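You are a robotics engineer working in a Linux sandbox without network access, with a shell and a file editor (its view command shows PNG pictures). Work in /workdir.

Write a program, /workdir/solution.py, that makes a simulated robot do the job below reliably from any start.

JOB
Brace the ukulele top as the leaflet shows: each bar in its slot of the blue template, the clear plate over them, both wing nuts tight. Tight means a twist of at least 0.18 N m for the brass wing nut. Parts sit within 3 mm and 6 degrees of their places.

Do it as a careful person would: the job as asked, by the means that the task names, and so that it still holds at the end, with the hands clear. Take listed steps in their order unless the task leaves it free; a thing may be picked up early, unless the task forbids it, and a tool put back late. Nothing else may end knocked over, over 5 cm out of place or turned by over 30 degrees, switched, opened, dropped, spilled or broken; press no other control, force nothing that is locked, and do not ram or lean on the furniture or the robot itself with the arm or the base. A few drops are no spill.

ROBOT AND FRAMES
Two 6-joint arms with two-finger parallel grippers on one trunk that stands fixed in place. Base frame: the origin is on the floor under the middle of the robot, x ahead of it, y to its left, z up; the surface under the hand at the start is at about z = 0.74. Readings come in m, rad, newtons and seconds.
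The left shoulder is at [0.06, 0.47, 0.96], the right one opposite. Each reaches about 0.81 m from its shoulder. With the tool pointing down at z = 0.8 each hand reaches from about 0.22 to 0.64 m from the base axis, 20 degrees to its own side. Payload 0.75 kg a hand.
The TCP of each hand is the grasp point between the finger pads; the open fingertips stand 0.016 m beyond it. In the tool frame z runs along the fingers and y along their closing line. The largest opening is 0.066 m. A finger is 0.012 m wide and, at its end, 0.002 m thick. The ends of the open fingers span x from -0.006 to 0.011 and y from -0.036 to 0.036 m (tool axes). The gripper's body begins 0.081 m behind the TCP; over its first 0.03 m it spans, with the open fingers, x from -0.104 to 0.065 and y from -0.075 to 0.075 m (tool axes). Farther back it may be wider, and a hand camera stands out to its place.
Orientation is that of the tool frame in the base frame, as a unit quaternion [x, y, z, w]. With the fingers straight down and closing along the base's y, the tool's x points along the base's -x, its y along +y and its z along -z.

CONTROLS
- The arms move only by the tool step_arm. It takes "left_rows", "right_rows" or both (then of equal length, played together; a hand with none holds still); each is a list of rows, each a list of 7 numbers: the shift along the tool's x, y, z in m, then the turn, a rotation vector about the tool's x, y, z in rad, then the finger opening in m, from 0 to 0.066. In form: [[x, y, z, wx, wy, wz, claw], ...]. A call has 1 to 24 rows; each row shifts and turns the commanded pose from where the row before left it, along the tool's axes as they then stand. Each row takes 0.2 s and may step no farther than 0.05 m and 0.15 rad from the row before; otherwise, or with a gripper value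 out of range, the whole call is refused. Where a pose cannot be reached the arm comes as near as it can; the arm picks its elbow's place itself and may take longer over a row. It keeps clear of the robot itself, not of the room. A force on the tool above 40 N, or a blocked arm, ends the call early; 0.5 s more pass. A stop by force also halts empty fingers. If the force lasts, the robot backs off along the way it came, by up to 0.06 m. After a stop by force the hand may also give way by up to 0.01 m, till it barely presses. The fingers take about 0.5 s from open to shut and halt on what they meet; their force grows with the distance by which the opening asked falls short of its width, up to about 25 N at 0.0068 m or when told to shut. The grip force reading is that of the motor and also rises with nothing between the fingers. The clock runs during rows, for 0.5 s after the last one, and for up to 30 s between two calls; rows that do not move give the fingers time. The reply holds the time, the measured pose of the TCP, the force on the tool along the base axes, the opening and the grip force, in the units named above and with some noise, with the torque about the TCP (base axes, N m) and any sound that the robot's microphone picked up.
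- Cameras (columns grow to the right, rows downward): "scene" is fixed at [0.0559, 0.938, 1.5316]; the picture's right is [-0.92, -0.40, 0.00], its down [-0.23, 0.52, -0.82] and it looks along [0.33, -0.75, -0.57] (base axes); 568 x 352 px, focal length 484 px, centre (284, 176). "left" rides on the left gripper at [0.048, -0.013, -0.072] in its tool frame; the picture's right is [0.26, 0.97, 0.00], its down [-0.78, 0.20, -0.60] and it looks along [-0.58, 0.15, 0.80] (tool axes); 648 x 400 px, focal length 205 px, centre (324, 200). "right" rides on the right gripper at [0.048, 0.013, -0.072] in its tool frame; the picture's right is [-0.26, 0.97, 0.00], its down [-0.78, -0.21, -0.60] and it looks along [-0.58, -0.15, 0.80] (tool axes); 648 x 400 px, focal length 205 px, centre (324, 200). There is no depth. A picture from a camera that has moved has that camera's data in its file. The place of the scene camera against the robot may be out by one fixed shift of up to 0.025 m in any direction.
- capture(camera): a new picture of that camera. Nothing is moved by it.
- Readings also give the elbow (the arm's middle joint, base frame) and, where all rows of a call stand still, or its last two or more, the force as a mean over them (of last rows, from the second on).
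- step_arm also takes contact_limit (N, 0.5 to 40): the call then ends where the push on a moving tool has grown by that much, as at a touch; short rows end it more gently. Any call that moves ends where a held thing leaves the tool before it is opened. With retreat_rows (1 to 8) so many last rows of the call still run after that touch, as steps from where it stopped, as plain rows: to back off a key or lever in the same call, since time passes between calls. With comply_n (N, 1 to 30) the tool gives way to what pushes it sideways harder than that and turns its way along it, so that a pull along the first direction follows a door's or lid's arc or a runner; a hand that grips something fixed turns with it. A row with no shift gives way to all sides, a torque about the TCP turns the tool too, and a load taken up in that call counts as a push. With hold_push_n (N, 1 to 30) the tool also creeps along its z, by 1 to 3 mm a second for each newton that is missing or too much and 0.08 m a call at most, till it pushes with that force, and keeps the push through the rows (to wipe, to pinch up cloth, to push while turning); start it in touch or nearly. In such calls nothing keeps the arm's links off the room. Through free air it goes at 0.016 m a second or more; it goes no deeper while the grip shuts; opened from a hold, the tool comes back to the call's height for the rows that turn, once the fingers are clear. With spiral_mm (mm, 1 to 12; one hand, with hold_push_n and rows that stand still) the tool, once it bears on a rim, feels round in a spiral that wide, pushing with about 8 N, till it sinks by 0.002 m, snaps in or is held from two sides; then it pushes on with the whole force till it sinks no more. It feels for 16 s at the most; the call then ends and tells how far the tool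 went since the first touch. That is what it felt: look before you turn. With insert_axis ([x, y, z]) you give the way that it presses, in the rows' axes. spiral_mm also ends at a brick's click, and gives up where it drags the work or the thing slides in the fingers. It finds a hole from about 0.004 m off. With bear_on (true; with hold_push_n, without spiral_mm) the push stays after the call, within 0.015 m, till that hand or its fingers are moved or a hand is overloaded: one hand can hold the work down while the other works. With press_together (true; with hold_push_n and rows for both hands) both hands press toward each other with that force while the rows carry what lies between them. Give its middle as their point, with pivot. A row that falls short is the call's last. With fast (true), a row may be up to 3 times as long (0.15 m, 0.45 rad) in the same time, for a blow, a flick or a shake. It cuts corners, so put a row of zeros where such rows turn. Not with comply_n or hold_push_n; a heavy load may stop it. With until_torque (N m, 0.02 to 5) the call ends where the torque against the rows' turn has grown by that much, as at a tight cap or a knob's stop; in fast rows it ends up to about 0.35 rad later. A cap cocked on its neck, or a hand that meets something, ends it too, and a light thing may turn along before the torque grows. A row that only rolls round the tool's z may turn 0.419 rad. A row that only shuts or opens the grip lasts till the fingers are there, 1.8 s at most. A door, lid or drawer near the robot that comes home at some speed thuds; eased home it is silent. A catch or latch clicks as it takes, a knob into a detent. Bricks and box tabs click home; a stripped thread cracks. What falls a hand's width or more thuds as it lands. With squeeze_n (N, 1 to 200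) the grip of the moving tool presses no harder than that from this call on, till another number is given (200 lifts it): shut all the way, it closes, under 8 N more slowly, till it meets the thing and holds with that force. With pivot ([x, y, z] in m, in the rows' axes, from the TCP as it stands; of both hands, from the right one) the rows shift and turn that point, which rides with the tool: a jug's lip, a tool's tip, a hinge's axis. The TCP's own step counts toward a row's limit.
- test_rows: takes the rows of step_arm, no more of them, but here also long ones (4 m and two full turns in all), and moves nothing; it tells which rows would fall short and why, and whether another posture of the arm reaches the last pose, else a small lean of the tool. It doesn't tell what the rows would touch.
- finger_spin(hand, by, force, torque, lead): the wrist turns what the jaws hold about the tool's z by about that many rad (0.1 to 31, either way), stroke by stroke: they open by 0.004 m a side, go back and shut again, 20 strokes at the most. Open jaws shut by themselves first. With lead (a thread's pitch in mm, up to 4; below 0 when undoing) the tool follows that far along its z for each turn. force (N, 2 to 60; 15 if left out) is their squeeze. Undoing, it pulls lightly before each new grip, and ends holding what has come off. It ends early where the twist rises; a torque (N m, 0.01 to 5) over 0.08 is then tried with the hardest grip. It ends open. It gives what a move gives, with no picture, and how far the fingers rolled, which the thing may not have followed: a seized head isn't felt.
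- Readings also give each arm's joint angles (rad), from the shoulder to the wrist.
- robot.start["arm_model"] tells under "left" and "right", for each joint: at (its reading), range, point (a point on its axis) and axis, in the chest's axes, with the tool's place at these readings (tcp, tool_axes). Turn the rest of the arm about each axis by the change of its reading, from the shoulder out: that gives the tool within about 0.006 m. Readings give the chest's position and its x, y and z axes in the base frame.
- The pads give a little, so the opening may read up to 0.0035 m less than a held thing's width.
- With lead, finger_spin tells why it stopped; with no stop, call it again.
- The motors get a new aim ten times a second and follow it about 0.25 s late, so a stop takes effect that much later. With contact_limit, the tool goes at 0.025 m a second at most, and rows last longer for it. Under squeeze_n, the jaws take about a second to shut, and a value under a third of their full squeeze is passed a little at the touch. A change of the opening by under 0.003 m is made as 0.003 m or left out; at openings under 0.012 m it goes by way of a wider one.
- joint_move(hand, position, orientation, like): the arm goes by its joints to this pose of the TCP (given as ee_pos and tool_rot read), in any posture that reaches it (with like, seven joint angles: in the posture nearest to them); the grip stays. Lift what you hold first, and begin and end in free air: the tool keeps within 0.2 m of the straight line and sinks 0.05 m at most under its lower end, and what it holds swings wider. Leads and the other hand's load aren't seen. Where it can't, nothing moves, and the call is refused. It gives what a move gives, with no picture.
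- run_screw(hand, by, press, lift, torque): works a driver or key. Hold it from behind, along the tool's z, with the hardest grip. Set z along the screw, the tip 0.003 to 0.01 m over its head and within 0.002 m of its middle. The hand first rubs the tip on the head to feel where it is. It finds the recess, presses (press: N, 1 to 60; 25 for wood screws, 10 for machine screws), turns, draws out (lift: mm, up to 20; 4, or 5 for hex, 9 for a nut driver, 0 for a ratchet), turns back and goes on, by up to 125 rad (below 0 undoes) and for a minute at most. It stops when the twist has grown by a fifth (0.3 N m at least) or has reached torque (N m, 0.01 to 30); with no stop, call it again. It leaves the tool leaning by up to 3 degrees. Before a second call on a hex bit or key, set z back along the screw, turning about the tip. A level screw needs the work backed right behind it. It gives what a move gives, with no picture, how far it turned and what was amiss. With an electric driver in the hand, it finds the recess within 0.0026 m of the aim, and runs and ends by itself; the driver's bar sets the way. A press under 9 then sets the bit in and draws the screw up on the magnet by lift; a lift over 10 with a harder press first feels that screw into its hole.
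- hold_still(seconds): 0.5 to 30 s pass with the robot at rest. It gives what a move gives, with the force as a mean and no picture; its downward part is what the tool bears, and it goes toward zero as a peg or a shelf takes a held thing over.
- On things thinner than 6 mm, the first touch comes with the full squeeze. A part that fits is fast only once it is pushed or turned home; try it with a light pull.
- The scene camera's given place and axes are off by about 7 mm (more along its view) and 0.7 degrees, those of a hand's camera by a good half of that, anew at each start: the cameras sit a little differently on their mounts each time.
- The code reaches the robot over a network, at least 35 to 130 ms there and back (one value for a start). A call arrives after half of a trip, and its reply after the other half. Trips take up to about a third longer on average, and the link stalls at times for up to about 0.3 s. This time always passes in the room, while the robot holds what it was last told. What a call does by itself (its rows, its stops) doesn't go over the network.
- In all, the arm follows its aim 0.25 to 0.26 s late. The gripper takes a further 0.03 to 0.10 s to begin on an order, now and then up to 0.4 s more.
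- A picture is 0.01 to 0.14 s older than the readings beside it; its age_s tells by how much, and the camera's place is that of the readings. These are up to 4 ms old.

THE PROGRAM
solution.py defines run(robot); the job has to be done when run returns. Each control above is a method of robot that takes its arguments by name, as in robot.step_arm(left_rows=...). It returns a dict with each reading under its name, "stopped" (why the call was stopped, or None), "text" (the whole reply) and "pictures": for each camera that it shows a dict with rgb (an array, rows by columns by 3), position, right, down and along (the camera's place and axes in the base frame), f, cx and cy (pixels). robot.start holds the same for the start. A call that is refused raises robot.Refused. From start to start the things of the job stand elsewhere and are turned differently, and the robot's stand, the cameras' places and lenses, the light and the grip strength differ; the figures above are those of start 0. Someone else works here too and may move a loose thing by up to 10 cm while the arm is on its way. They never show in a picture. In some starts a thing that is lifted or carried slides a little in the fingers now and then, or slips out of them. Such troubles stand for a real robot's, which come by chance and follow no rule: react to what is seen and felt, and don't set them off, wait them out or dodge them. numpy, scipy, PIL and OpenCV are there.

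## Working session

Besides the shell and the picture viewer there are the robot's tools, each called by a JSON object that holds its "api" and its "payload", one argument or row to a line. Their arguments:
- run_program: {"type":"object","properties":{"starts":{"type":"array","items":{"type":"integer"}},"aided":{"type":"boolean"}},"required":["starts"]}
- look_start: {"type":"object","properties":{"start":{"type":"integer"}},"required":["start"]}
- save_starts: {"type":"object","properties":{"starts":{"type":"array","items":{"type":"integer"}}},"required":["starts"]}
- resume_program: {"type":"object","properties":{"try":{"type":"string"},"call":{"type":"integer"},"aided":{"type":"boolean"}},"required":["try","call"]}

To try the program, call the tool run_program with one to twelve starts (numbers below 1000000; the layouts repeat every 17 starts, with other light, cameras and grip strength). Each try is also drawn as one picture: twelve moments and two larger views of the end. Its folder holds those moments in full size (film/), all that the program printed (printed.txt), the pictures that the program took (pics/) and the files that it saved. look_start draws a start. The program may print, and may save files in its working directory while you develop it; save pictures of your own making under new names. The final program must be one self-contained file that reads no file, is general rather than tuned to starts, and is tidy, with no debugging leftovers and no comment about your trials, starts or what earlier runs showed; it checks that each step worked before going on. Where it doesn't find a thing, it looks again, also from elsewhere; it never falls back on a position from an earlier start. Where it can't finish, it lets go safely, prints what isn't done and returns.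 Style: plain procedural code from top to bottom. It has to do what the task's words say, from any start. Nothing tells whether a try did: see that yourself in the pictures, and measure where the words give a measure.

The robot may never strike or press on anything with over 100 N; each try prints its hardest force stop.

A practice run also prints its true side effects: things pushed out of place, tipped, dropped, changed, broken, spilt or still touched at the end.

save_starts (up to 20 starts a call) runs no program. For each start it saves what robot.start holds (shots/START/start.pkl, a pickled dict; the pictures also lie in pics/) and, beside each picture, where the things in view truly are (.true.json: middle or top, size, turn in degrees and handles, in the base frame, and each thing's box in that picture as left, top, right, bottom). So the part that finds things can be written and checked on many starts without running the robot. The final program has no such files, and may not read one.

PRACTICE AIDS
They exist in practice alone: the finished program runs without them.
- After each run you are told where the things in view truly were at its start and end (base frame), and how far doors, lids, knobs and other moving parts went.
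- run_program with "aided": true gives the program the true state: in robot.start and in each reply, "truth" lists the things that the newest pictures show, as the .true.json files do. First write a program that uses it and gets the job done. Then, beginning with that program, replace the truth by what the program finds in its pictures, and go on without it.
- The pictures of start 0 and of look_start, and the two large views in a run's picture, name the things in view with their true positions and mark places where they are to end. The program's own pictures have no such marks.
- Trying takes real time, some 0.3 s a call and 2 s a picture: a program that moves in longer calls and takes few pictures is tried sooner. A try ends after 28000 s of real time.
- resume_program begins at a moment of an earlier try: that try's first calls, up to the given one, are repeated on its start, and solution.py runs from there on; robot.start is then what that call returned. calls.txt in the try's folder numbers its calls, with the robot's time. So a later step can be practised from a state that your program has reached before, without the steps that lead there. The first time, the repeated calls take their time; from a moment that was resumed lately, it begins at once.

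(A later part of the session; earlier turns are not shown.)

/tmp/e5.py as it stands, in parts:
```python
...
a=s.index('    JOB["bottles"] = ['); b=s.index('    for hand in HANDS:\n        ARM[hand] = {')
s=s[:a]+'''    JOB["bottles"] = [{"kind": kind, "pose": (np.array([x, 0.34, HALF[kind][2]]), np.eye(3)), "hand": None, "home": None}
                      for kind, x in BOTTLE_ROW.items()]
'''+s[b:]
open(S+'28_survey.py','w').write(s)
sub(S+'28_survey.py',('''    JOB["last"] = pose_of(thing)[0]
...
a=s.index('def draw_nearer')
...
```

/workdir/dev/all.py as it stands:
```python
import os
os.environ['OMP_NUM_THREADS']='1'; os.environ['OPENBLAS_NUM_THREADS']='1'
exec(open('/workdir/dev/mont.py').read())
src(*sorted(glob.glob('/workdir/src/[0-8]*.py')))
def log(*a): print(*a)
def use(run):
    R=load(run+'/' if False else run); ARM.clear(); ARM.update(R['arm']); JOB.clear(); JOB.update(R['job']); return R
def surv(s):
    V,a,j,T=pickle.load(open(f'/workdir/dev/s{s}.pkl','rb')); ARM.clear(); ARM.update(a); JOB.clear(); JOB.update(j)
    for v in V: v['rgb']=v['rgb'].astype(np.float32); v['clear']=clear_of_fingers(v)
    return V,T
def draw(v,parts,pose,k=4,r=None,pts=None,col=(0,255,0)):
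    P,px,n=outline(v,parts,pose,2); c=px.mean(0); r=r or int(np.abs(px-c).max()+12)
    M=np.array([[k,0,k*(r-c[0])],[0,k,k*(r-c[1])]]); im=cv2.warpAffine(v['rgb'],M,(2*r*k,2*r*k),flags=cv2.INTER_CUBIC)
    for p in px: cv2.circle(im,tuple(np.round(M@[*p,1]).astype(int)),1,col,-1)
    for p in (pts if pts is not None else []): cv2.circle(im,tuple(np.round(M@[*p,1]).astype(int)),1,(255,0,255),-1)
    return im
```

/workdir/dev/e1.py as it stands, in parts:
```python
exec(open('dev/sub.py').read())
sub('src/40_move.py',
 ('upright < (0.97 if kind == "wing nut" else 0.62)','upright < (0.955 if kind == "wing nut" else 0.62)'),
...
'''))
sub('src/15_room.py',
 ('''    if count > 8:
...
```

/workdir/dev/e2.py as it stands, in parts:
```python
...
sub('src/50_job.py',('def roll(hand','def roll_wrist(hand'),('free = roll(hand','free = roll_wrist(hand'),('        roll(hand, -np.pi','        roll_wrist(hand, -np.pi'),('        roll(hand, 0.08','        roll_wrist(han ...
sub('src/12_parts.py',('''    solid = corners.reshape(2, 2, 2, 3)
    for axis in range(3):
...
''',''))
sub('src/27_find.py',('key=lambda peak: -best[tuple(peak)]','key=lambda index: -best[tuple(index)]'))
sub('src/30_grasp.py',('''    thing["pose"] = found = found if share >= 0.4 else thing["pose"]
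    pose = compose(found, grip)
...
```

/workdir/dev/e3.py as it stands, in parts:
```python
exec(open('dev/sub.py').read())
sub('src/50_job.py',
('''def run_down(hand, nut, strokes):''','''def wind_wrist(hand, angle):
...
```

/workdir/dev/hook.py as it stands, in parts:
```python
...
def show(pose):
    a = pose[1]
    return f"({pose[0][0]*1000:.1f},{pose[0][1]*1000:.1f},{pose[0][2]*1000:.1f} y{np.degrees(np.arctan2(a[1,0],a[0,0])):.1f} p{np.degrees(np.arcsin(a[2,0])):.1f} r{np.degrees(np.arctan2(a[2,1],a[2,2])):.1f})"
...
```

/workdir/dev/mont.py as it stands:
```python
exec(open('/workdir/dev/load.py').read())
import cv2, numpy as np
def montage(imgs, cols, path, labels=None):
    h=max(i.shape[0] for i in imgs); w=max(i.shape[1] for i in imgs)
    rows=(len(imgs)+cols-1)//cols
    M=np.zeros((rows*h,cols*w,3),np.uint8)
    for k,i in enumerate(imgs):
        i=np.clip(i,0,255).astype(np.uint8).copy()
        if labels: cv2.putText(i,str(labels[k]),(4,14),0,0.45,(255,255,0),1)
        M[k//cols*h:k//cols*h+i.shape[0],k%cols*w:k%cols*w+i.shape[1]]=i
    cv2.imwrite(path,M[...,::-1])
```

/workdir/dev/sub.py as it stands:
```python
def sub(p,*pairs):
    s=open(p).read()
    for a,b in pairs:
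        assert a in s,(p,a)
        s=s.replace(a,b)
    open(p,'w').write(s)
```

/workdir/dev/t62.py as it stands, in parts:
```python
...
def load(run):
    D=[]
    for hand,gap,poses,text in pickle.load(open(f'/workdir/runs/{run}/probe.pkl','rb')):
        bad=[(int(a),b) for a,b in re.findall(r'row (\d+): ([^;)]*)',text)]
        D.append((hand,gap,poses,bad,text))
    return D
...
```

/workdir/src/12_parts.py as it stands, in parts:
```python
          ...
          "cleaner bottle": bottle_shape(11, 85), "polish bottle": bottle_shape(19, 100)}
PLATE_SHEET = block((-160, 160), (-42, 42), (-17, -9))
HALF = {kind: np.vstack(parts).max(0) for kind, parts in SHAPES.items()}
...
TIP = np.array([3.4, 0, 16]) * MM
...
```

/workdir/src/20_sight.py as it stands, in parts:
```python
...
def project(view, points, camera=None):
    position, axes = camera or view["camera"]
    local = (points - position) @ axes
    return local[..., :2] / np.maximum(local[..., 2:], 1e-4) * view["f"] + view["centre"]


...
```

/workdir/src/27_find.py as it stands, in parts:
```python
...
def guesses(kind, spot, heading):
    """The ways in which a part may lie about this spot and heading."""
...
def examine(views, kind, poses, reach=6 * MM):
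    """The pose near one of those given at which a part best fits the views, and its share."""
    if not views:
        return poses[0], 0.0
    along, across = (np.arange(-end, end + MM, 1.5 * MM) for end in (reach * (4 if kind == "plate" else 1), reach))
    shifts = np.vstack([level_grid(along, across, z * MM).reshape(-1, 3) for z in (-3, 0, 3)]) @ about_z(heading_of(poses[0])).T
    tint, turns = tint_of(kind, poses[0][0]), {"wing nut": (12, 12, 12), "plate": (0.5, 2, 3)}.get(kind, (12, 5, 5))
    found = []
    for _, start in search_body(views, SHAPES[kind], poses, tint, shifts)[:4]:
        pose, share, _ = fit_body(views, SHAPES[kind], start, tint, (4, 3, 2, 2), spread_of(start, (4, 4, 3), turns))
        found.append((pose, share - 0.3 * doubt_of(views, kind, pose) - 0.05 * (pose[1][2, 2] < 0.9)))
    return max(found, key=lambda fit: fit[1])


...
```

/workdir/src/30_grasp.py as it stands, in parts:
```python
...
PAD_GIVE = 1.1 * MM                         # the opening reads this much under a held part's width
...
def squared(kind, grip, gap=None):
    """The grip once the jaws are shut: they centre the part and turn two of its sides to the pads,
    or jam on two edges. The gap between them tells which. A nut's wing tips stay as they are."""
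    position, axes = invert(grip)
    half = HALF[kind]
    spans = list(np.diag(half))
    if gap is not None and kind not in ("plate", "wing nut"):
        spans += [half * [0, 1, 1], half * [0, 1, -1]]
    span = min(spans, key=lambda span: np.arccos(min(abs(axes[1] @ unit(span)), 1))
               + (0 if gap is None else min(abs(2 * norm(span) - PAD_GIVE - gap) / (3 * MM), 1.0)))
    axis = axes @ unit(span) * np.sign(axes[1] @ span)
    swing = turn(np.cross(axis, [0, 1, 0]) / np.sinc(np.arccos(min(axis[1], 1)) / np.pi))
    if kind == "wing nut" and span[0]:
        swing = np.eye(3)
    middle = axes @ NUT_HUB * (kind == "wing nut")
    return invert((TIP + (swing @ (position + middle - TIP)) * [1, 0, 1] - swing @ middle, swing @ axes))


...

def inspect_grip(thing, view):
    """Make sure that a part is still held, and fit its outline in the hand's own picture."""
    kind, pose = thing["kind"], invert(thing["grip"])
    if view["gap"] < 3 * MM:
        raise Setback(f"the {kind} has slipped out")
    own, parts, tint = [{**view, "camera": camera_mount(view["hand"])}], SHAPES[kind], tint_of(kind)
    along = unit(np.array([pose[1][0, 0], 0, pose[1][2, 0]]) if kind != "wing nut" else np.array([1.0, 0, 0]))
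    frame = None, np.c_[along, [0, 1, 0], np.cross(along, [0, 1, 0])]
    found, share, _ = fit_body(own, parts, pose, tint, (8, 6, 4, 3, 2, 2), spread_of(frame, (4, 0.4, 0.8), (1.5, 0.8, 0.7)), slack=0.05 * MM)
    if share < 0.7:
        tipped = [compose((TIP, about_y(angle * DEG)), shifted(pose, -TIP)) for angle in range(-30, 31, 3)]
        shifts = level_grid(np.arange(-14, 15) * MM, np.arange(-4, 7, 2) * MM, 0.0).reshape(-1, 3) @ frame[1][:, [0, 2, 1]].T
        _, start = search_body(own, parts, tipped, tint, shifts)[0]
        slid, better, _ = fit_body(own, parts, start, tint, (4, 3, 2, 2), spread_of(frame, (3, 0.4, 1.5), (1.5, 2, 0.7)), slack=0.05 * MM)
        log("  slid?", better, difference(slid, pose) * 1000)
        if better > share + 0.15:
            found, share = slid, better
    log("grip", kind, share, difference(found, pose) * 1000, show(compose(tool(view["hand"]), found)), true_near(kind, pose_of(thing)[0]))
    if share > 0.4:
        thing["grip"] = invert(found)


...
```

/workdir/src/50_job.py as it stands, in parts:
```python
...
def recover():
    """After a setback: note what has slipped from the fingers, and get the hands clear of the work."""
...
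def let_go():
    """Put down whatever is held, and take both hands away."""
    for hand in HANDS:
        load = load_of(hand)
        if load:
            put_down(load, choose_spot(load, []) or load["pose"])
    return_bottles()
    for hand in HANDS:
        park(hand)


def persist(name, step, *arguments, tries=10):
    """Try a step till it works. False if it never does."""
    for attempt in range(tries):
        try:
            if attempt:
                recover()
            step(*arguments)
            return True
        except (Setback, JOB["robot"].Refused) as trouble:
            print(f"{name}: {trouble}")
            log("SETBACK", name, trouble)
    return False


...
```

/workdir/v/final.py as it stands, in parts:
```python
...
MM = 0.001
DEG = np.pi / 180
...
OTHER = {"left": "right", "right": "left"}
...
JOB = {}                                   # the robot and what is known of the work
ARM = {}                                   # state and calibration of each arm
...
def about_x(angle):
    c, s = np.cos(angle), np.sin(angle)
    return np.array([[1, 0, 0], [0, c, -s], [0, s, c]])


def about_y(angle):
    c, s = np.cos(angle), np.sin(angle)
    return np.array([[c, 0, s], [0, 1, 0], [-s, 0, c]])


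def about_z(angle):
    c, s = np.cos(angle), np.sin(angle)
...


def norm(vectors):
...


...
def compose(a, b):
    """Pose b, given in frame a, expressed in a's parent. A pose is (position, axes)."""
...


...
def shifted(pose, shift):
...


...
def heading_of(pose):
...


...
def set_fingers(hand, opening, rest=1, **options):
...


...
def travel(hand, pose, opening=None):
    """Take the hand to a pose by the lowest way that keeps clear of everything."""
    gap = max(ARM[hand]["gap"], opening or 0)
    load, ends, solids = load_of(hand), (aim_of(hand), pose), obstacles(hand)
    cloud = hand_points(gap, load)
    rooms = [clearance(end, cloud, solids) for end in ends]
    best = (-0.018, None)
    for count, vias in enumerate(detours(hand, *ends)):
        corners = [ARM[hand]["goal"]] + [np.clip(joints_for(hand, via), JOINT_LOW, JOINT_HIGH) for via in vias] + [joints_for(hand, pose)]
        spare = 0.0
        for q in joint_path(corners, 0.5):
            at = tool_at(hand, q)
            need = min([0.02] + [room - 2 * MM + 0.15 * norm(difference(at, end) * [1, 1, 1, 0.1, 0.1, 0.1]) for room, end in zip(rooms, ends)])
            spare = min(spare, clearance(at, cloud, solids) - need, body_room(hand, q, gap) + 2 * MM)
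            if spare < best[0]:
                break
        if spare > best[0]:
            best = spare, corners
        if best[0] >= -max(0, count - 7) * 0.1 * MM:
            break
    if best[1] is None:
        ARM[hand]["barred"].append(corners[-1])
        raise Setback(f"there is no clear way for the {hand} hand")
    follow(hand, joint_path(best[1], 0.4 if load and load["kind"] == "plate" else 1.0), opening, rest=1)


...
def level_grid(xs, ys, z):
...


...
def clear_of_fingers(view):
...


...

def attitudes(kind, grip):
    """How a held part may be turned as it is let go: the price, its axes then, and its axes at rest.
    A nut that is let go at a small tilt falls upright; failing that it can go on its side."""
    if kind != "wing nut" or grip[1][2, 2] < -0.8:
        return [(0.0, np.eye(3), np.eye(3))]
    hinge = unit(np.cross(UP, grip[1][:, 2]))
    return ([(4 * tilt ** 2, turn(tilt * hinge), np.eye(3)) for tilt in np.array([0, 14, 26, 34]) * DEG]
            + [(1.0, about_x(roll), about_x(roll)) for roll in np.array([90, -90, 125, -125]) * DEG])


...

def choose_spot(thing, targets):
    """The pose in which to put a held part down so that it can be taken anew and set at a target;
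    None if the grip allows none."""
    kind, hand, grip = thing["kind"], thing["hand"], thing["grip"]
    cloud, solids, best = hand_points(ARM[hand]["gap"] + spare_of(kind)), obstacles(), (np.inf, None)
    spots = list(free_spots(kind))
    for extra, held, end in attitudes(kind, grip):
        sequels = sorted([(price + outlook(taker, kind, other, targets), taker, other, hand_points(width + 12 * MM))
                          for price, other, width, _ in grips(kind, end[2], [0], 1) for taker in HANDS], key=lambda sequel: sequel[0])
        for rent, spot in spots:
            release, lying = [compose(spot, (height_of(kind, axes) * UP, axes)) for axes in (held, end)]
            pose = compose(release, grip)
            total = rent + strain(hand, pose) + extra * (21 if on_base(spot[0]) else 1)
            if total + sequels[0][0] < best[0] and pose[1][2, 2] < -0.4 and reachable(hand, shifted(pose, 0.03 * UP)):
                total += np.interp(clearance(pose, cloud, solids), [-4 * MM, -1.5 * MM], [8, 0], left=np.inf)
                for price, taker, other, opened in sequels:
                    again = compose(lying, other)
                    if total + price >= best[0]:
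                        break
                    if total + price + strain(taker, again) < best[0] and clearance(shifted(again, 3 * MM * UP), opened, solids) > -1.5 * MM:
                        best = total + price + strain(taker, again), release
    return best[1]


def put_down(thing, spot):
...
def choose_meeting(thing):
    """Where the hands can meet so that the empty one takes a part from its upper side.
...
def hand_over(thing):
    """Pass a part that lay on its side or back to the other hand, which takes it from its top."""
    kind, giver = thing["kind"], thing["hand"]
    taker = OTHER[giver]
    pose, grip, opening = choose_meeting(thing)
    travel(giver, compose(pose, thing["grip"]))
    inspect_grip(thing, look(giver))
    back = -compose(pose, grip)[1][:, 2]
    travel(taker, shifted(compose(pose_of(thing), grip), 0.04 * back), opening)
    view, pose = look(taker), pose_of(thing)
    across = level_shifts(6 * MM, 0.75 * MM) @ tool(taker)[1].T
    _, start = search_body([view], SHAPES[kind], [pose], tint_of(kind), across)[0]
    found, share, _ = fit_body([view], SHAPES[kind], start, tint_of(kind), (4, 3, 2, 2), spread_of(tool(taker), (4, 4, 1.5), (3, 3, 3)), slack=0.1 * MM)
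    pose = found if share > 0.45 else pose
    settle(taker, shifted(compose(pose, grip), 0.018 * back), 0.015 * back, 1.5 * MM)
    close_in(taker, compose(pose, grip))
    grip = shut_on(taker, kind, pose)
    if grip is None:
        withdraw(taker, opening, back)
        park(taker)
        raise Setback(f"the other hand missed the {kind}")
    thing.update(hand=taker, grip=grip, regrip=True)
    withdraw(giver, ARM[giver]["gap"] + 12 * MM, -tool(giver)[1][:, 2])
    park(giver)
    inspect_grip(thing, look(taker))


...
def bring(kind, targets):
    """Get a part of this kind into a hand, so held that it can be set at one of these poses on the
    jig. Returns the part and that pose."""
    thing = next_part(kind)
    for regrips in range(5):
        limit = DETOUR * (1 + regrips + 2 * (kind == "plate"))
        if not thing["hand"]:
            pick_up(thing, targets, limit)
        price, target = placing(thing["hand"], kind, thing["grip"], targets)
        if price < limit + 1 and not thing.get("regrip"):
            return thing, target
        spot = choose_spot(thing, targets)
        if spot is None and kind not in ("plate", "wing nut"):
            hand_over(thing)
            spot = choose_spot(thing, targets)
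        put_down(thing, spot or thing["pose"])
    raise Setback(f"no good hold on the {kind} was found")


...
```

```bash
cd /workdir; python3 - <<'E'
import sys
exec(open('/workdir/dev/all.py').read())
R=use('026_start79'); o=R['origin']; ims=[];ns=[]
for v in R['views']:
    if 325<=v['n']<=348:
        t=[x for x in v['truth'] if x['name']=='short brace' and x['centre'][2]!=0.776]
        if not t: continue
        p=project(v,np.array(t[0]['centre'])-o); r=int(0.05*v['f']/norm(np.array(t[0]['centre'])-o-v['camera'][0]))
        im=cv2.getRectSubPix(v['rgb'],(2*r,2*r),(float(p[0]),float(p[1])))
        ims.append(cv2.resize(im,(300,300),interpolation=cv2.INTER_CUBIC)); ns.append(v['n'])
montage(ims,4,'v/a.png',ns)
E
```

```text
(no output)
```

View /workdir/v/a.png

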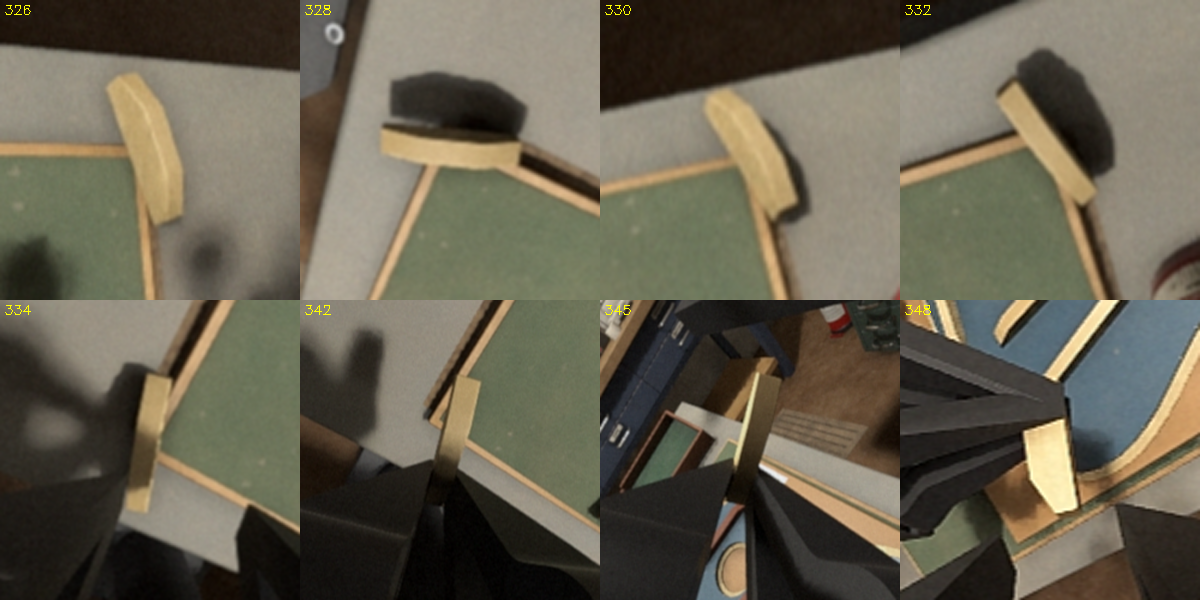

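```bash
cd /workdir; cat > dev/e4.py <<'E'
exec(open('dev/sub.py').read())
sub('src/27_find.py',
('''    shifts = np.vstack([level_grid(along, across, z * MM).reshape(-1, 3) for z in (-3, 0, 3)]) @ about_z(heading_of(poses[0])).T
''','''    heights = (-6, -3, 0, 3, 6) if reach > 15 * MM else (-3, 0, 3)
    shifts = np.vstack([level_grid(along, across, z * MM).reshape(-1, 3) for z in heights]) @ about_z(heading_of(poses[0])).T
'''))
sub('src/30_grasp.py',
('''def inspect_grip(thing, view):''','''def rolls_for_gap(kind, pose, gap):
    """The turns about its length by which a held part may differ from this pose: a bar may be a
    quarter turn round, if the gap between the fingers suits that."""
    width = 2 * HALF[kind][[2, 1]] @ abs(pose[1][1, 1:])
    return (0, np.pi / 2, -np.pi / 2) if kind in BARS and abs(width - PAD_GIVE - gap) < 1.2 * MM else (0,)


def inspect_grip(thing, view):'''),
('''        tipped = [compose((TIP, about_y(angle * DEG)), shifted(pose, -TIP)) for angle in range(-30, 31, 3)]
''','''        tipped = [compose((TIP, about_y(angle * DEG)), (pose[0] - TIP, pose[1] @ about_x(roll)))
                  for angle in range(-30, 31, 3) for roll in rolls_for_gap(kind, pose, view["gap"])]
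'''),
('''    if gap is not None and kind not in ("plate", "wing nut"):''','''    if gap is not None and kind in BARS:'''))
sub('src/12_parts.py',
('''PLATE_SHEET = block''','''BARS = ("long cross bar", "short cross bar", "long brace", "short brace")
PLATE_SHEET = block'''))
sub('src/40_move.py',
('''def attitudes(kind, grip):
    """How a held part may be turned as it is let go: the price, its axes then, and its axes at rest.
    A nut that is let go at a small tilt falls upright; failing that it can go on its side."""
    if kind != "wing nut" or grip[1][2, 2] < -0.8:
''','''def attitudes(kind, grip, any_side):
    """How a held part may be turned as it is let go: the price, its axes then, and its axes at rest.
    A nut that is let go at a small tilt falls upright; failing that it can go on its side."""
    if kind in BARS and any_side:
        return [(0.0, about_x(roll), about_x(roll)) for roll in np.array([0, 90, 180, 270]) * DEG]
    if kind != "wing nut" or grip[1][2, 2] < -0.8:
'''),
('''def choose_spot(thing, targets):
    """The pose in which to put a held part down so that it can be taken anew and set at a target;
    None if the grip allows none."""''','''def choose_spot(thing, targets, any_side=False):
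    """The pose in which to put a held part down, a bar upright unless any side will do, so that it
    can be taken anew and set at a target. None if the grip allows none."""'''),
('attitudes(kind, grip):\n        sequels','attitudes(kind, grip, any_side):\n        sequels'),
('''    taker = OTHER[giver]
    pose, grip, opening = choose_meeting(thing)''','''    taker, thing["regrip"] = OTHER[giver], True
    pose, grip, opening = choose_meeting(thing)'''),
('thing.update(hand=taker, grip=grip, regrip=True)','thing.update(hand=taker, grip=grip)'),
('''        if spot is None and kind not in ("plate", "wing nut"):''','''        if spot is None and kind in BARS and not thing.get("regrip"):'''),
('''        put_down(thing, spot or thing["pose"])''','''        put_down(thing, spot or choose_spot(thing, targets, any_side=True) or thing["pose"])'''))
sub('src/50_job.py',
('''    """Put down whatever is held, and take both hands away."""
''','''    """Put down whatever is held, and take both hands away."""
    recover()
'''),
('choose_spot(load, []) or load["pose"]','choose_spot(load, [], any_side=True) or load["pose"]'),
('''        except (Setback, JOB["robot"].Refused) as trouble:''','''        except Exception as trouble:'''),
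('''            log("SETBACK", name, trouble)''','''            log("SETBACK", name, trouble, "" if isinstance(trouble, Setback) else traceback.format_exc())'''))
sub('src/15_room.py',
('''    """Take the hand to a pose by the lowest way that keeps clear of everything."""
''','''    """Take the hand to a pose by the lowest way that keeps clear of everything. Fingers that are to
    end narrower close first, as they then need less room."""
    if opening is not None and opening < ARM[hand]["gap"] - 5 * MM:
        set_fingers(hand, opening, rest=0)
'''))
E
python3 dev/e4.py; python3 dev/final.py; cat dev/all.py | head -30; cat > dev/t64.py <<'E'
exec(open('/workdir/dev/all.py').read())
R=use('026_start79'); o=R['origin']
V={v['n']:v for v in R['views']}
def full(v):
    v=dict(v); v['clear']=clear_of_fingers(v); return v
JOB['things']=[t for t in V[326]['things']]; JOB['place']=V[326]['place']
th=[t for t in JOB['things'] if t['kind']=='short brace' and not t['done']][0]
pose=th['pose']; kind='short brace'; print(show(pose))
views=[full(V[n]) for n in (326,328,330,332)]
near=[pose]+[g for s in (0,-.25,.25) for g in guesses(kind,pose[0],heading_of(pose)+s)]
t=time.time(); f,s=examine(views,kind,near,16*MM); print(show(f),s,time.time()-t)
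for r in (-14,0,14):
    f,s=examine(views,kind,[(np.array([-.106,.299,.013]),about_z(18*DEG)@about_x(r*DEG))],2*MM); print('from truth',show(f),s)
v=full(V[342]); th=[t for t in V[342]['things'] if t['hand']][0]; print(show(th['grip']),th['share']); inspect_grip(th,v); print(show(th['grip']))
E
python3 dev/t64.py
```

```text
unused top {'run'}
unused in shove {'grip'}
UNDEFINED in persist {'tries'}
/workdir/v/final.py 2212 lines; longest 160
import os
os.environ['OMP_NUM_THREADS']='1'; os.environ['OPENBLAS_NUM_THREADS']='1'
exec(open('/workdir/dev/mont.py').read())
src(*sorted(glob.glob('/workdir/src/[0-8]*.py')))
def log(*a): print(*a)
def use(run):
    R=load(run+'/' if False else run); ARM.clear(); ARM.update(R['arm']); JOB.clear(); JOB.update(R['job']); return R
def surv(s):
    V,a,j,T=pickle.load(open(f'/workdir/dev/s{s}.pkl','rb')); ARM.clear(); ARM.update(a); JOB.clear(); JOB.update(j)
    for v in V: v['rgb']=v['rgb'].astype(np.float32); v['clear']=clear_of_fingers(v)
    return V,T
def draw(v,parts,pose,k=4,r=None,pts=None,col=(0,255,0)):
    P,px,n=outline(v,parts,pose,2); c=px.mean(0); r=r or int(np.abs(px-c).max()+12)
    M=np.array([[k,0,k*(r-c[0])],[0,k,k*(r-c[1])]]); im=cv2.warpAffine(v['rgb'],M,(2*r*k,2*r*k),flags=cv2.INTER_CUBIC)
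    for p in px: cv2.circle(im,tuple(np.round(M@[*p,1]).astype(int)),1,col,-1)
    for p in (pts if pts is not None else []): cv2.circle(im,tuple(np.round(M@[*p,1]).astype(int)),1,(255,0,255),-1)
    return imTraceback (most recent call last):
  File "/workdir/dev/t64.py", line 8, in <module>
    pose=th['pose']; kind='short brace'; print(show(pose))
                                               ^^^^
NameError: name 'show' is not defined. Did you mean: 'shove'?
```

```bash
cd /workdir; ls; wc -l src/*; cat dev/t64.py; cat dev/all.py; cat dev/hook.py; cat build.sh
```

```text
__pycache__
build.sh
dev
pics
runs
shots
solution.py
src
src_bak_1740
src_bak_2000
src_bak_2240
start0
v
    93 src/00_head.py
   220 src/10_arm.py
    85 src/12_parts.py
   185 src/15_room.py
   255 src/20_sight.py
   142 src/25_shape.py
   201 src/27_find.py
   196 src/28_survey.py
   212 src/30_grasp.py
   299 src/40_move.py
   370 src/50_job.py
  2258 total
exec(open('/workdir/dev/all.py').read())
R=use('026_start79'); o=R['origin']
V={v['n']:v for v in R['views']}
def full(v):
    v=dict(v); v['clear']=clear_of_fingers(v); return v
JOB['things']=[t for t in V[326]['things']]; JOB['place']=V[326]['place']
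th=[t for t in JOB['things'] if t['kind']=='short brace' and not t['done']][0]
pose=th['pose']; kind='short brace'; print(show(pose))
views=[full(V[n]) for n in (326,328,330,332)]
near=[pose]+[g for s in (0,-.25,.25) for g in guesses(kind,pose[0],heading_of(pose)+s)]
t=time.time(); f,s=examine(views,kind,near,16*MM); print(show(f),s,time.time()-t)
for r in (-14,0,14):
    f,s=examine(views,kind,[(np.array([-.106,.299,.013]),about_z(18*DEG)@about_x(r*DEG))],2*MM); print('from truth',show(f),s)
v=full(V[342]); th=[t for t in V[342]['things'] if t['hand']][0]; print(show(th['grip']),th['share']); inspect_grip(th,v); print(show(th['grip']))
import os
os.environ['OMP_NUM_THREADS']='1'; os.environ['OPENBLAS_NUM_THREADS']='1'
exec(open('/workdir/dev/mont.py').read())
src(*sorted(glob.glob('/workdir/src/[0-8]*.py')))
def log(*a): print(*a)
def use(run):
    R=load(run+'/' if False else run); ARM.clear(); ARM.update(R['arm']); JOB.clear(); JOB.update(R['job']); return R
def surv(s):
    V,a,j,T=pickle.load(open(f'/workdir/dev/s{s}.pkl','rb')); ARM.clear(); ARM.update(a); JOB.clear(); JOB.update(j)
    for v in V: v['rgb']=v['rgb'].astype(np.float32); v['clear']=clear_of_fingers(v)
    return V,T
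def draw(v,parts,pose,k=4,r=None,pts=None,col=(0,255,0)):
    P,px,n=outline(v,parts,pose,2); c=px.mean(0); r=r or int(np.abs(px-c).max()+12)
    M=np.array([[k,0,k*(r-c[0])],[0,k,k*(r-c[1])]]); im=cv2.warpAffine(v['rgb'],M,(2*r*k,2*r*k),flags=cv2.INTER_CUBIC)
    for p in px: cv2.circle(im,tuple(np.round(M@[*p,1]).astype(int)),1,col,-1)
    for p in (pts if pts is not None else []): cv2.circle(im,tuple(np.round(M@[*p,1]).astype(int)),1,(255,0,255),-1)
    return im


# ---- dev hooks
import pickle, time, traceback, base64, zlib
DEV = {"views": [], "calls": [], "log": open("log.txt", "w"), "truth": None, "clock": 0, "seen": {}, "marks": {}, "base": 0}
np.set_printoptions(linewidth=200, suppress=True, precision=2)
def log(*a):
    if not a: return
    print(f"[{DEV['base'] + len(DEV['calls'])} {DEV['clock']:.0f}s]", *[round(float(x), 3) if isinstance(x, float) else x for x in a], file=DEV["log"], flush=True)
def mark(name=""):
    n = DEV["base"] + len(DEV["calls"])
    DEV["marks"][n] = pickle.dumps((n, ARM, {k: v for k, v in JOB.items() if k != "robot"}, DEV.get("origin"), DEV["seen"]))
    log("MARK", name)
def resumed(robot):
    if not STATE: return False
    n, a, j, DEV["origin"], DEV["seen"] = pickle.loads(zlib.decompress(base64.b64decode(STATE)))
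    ARM.update(a); JOB.update(j); JOB["robot"] = robot; DEV["base"] = n
    return True
def truths(t):
    for x in t or []:
        if "size" in x and x["name"] == "bracing jig" and DEV.get("origin") is None: DEV["origin"] = np.array([*x["centre"][:2], 0.74])
    return [x for x in t or [] if "size" in x]
def true_near(kind, p):
    name = {"wing nut": "brass wing nut", "plate": "clear clamping plate"}.get(kind, kind)
    c = [(np.array(x["centre"]) - DEV["origin"], x["yaw"], x["tilt"]) for x in DEV["truth"] or [] if x["name"] == name]
    if not c: return None
    c = min(c, key=lambda x: norm(x[0] - p))
    return f"({c[0][0]*1000:.0f},{c[0][1]*1000:.0f},{c[0][2]*1000:.0f} y{c[1]:.0f} T{c[2]})"
def show(pose):
    a = pose[1]
    return f"({pose[0][0]*1000:.1f},{pose[0][1]*1000:.1f},{pose[0][2]*1000:.1f} y{np.degrees(np.arctan2(a[1,0],a[0,0])):.1f} p{np.degrees(np.arcsin(a[2,0])):.1f} r{np.degrees(np.arctan2(a[2,1],a[2,2])):.1f})"
class Rec:
    def __init__(s, r): s.r = r; s.start = r.start; s.Refused = r.Refused; DEV["truth"] = truths(r.start.get("truth"))
    def __getattr__(s, n):
        def f(**k):
            try: o = getattr(s.r, n)(**k)
            except s.Refused as e:
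                log("REFUSED", n, e); raise
            if o.get("truth") is not None: DEV["truth"] = truths(o["truth"])
            DEV["clock"] = o.get("clock", DEV["clock"])
            d = dict(o)
            d["pictures"] = {c: {**p, "rgb": cv2.imencode(".png", p["rgb"])[1]} for c, p in d["pictures"].items()} if n == "capture" else None
            DEV["calls"].append((n, k, d))
            if o.get("stopped"): log("STOPPED", n, o["stopped"])
            extra = [l for l in o.get("text", "").split("\n") if not l.startswith(("clock", "left_", "right_", "chest", "left joints", "right joints"))]
            if extra and n != "capture": log("TEXT", n, " | ".join(extra)[:500])
            return o
        return f
_look = look
def look(hand):
    v = _look(hand)
    DEV["views"].append({**{a: b for a, b in v.items() if a in ("hand", "f", "q", "centre", "gap", "camera")}, "call": len(DEV["calls"]) - 1, "n": DEV["base"] + len(DEV["calls"]), "tag": DEV.get("tag"),
                         "tools": {h: tool(h) for h in HANDS}, "gaps": {h: ARM[h]["gap"] for h in HANDS}, "mount": camera_mount(hand), "truth": DEV["truth"],
                         "things": [dict(t) for t in JOB["things"]], "place": JOB["place"], "filled": list(JOB["filled"])})
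    return v
_run = run
def run(robot):
    t = time.time()
    try: _run(Rec(robot))
    except Exception:
        log(traceback.format_exc()); print(traceback.format_exc()[-400:])
    mark("end")
    log("real time", time.time() - t, "cpu", time.process_time(), "MB", __import__("resource").getrusage(0).ru_maxrss / 1e3)
    pickle.dump({"start": robot.start, "calls": DEV["calls"], "views": DEV["views"], "arm": ARM, "job": {k: v for k, v in JOB.items() if k != "robot"}, "marks": DEV["marks"], "origin": DEV.get("origin")}, open("rec.pkl", "wb"))
#!/bin/sh
# usage: [FROM=run:call] build.sh main.py  (dev build with hooks)
cd /workdir && cat src/[0-8]*.py "$@" dev/hook.py > solution.py
python3 - >> solution.py <<'P'
import os,pickle,base64,zlib
f=os.environ.get('FROM'); s=''
if f:
    r,n=f.split(':'); s=base64.b64encode(zlib.compress(pickle.load(open(f'/workdir/runs/{r}/rec.pkl','rb'))['marks'][int(n)])).decode()
print(f'STATE = "{s}"')
P
python3 -m py_compile solution.py && wc -l solution.py
```

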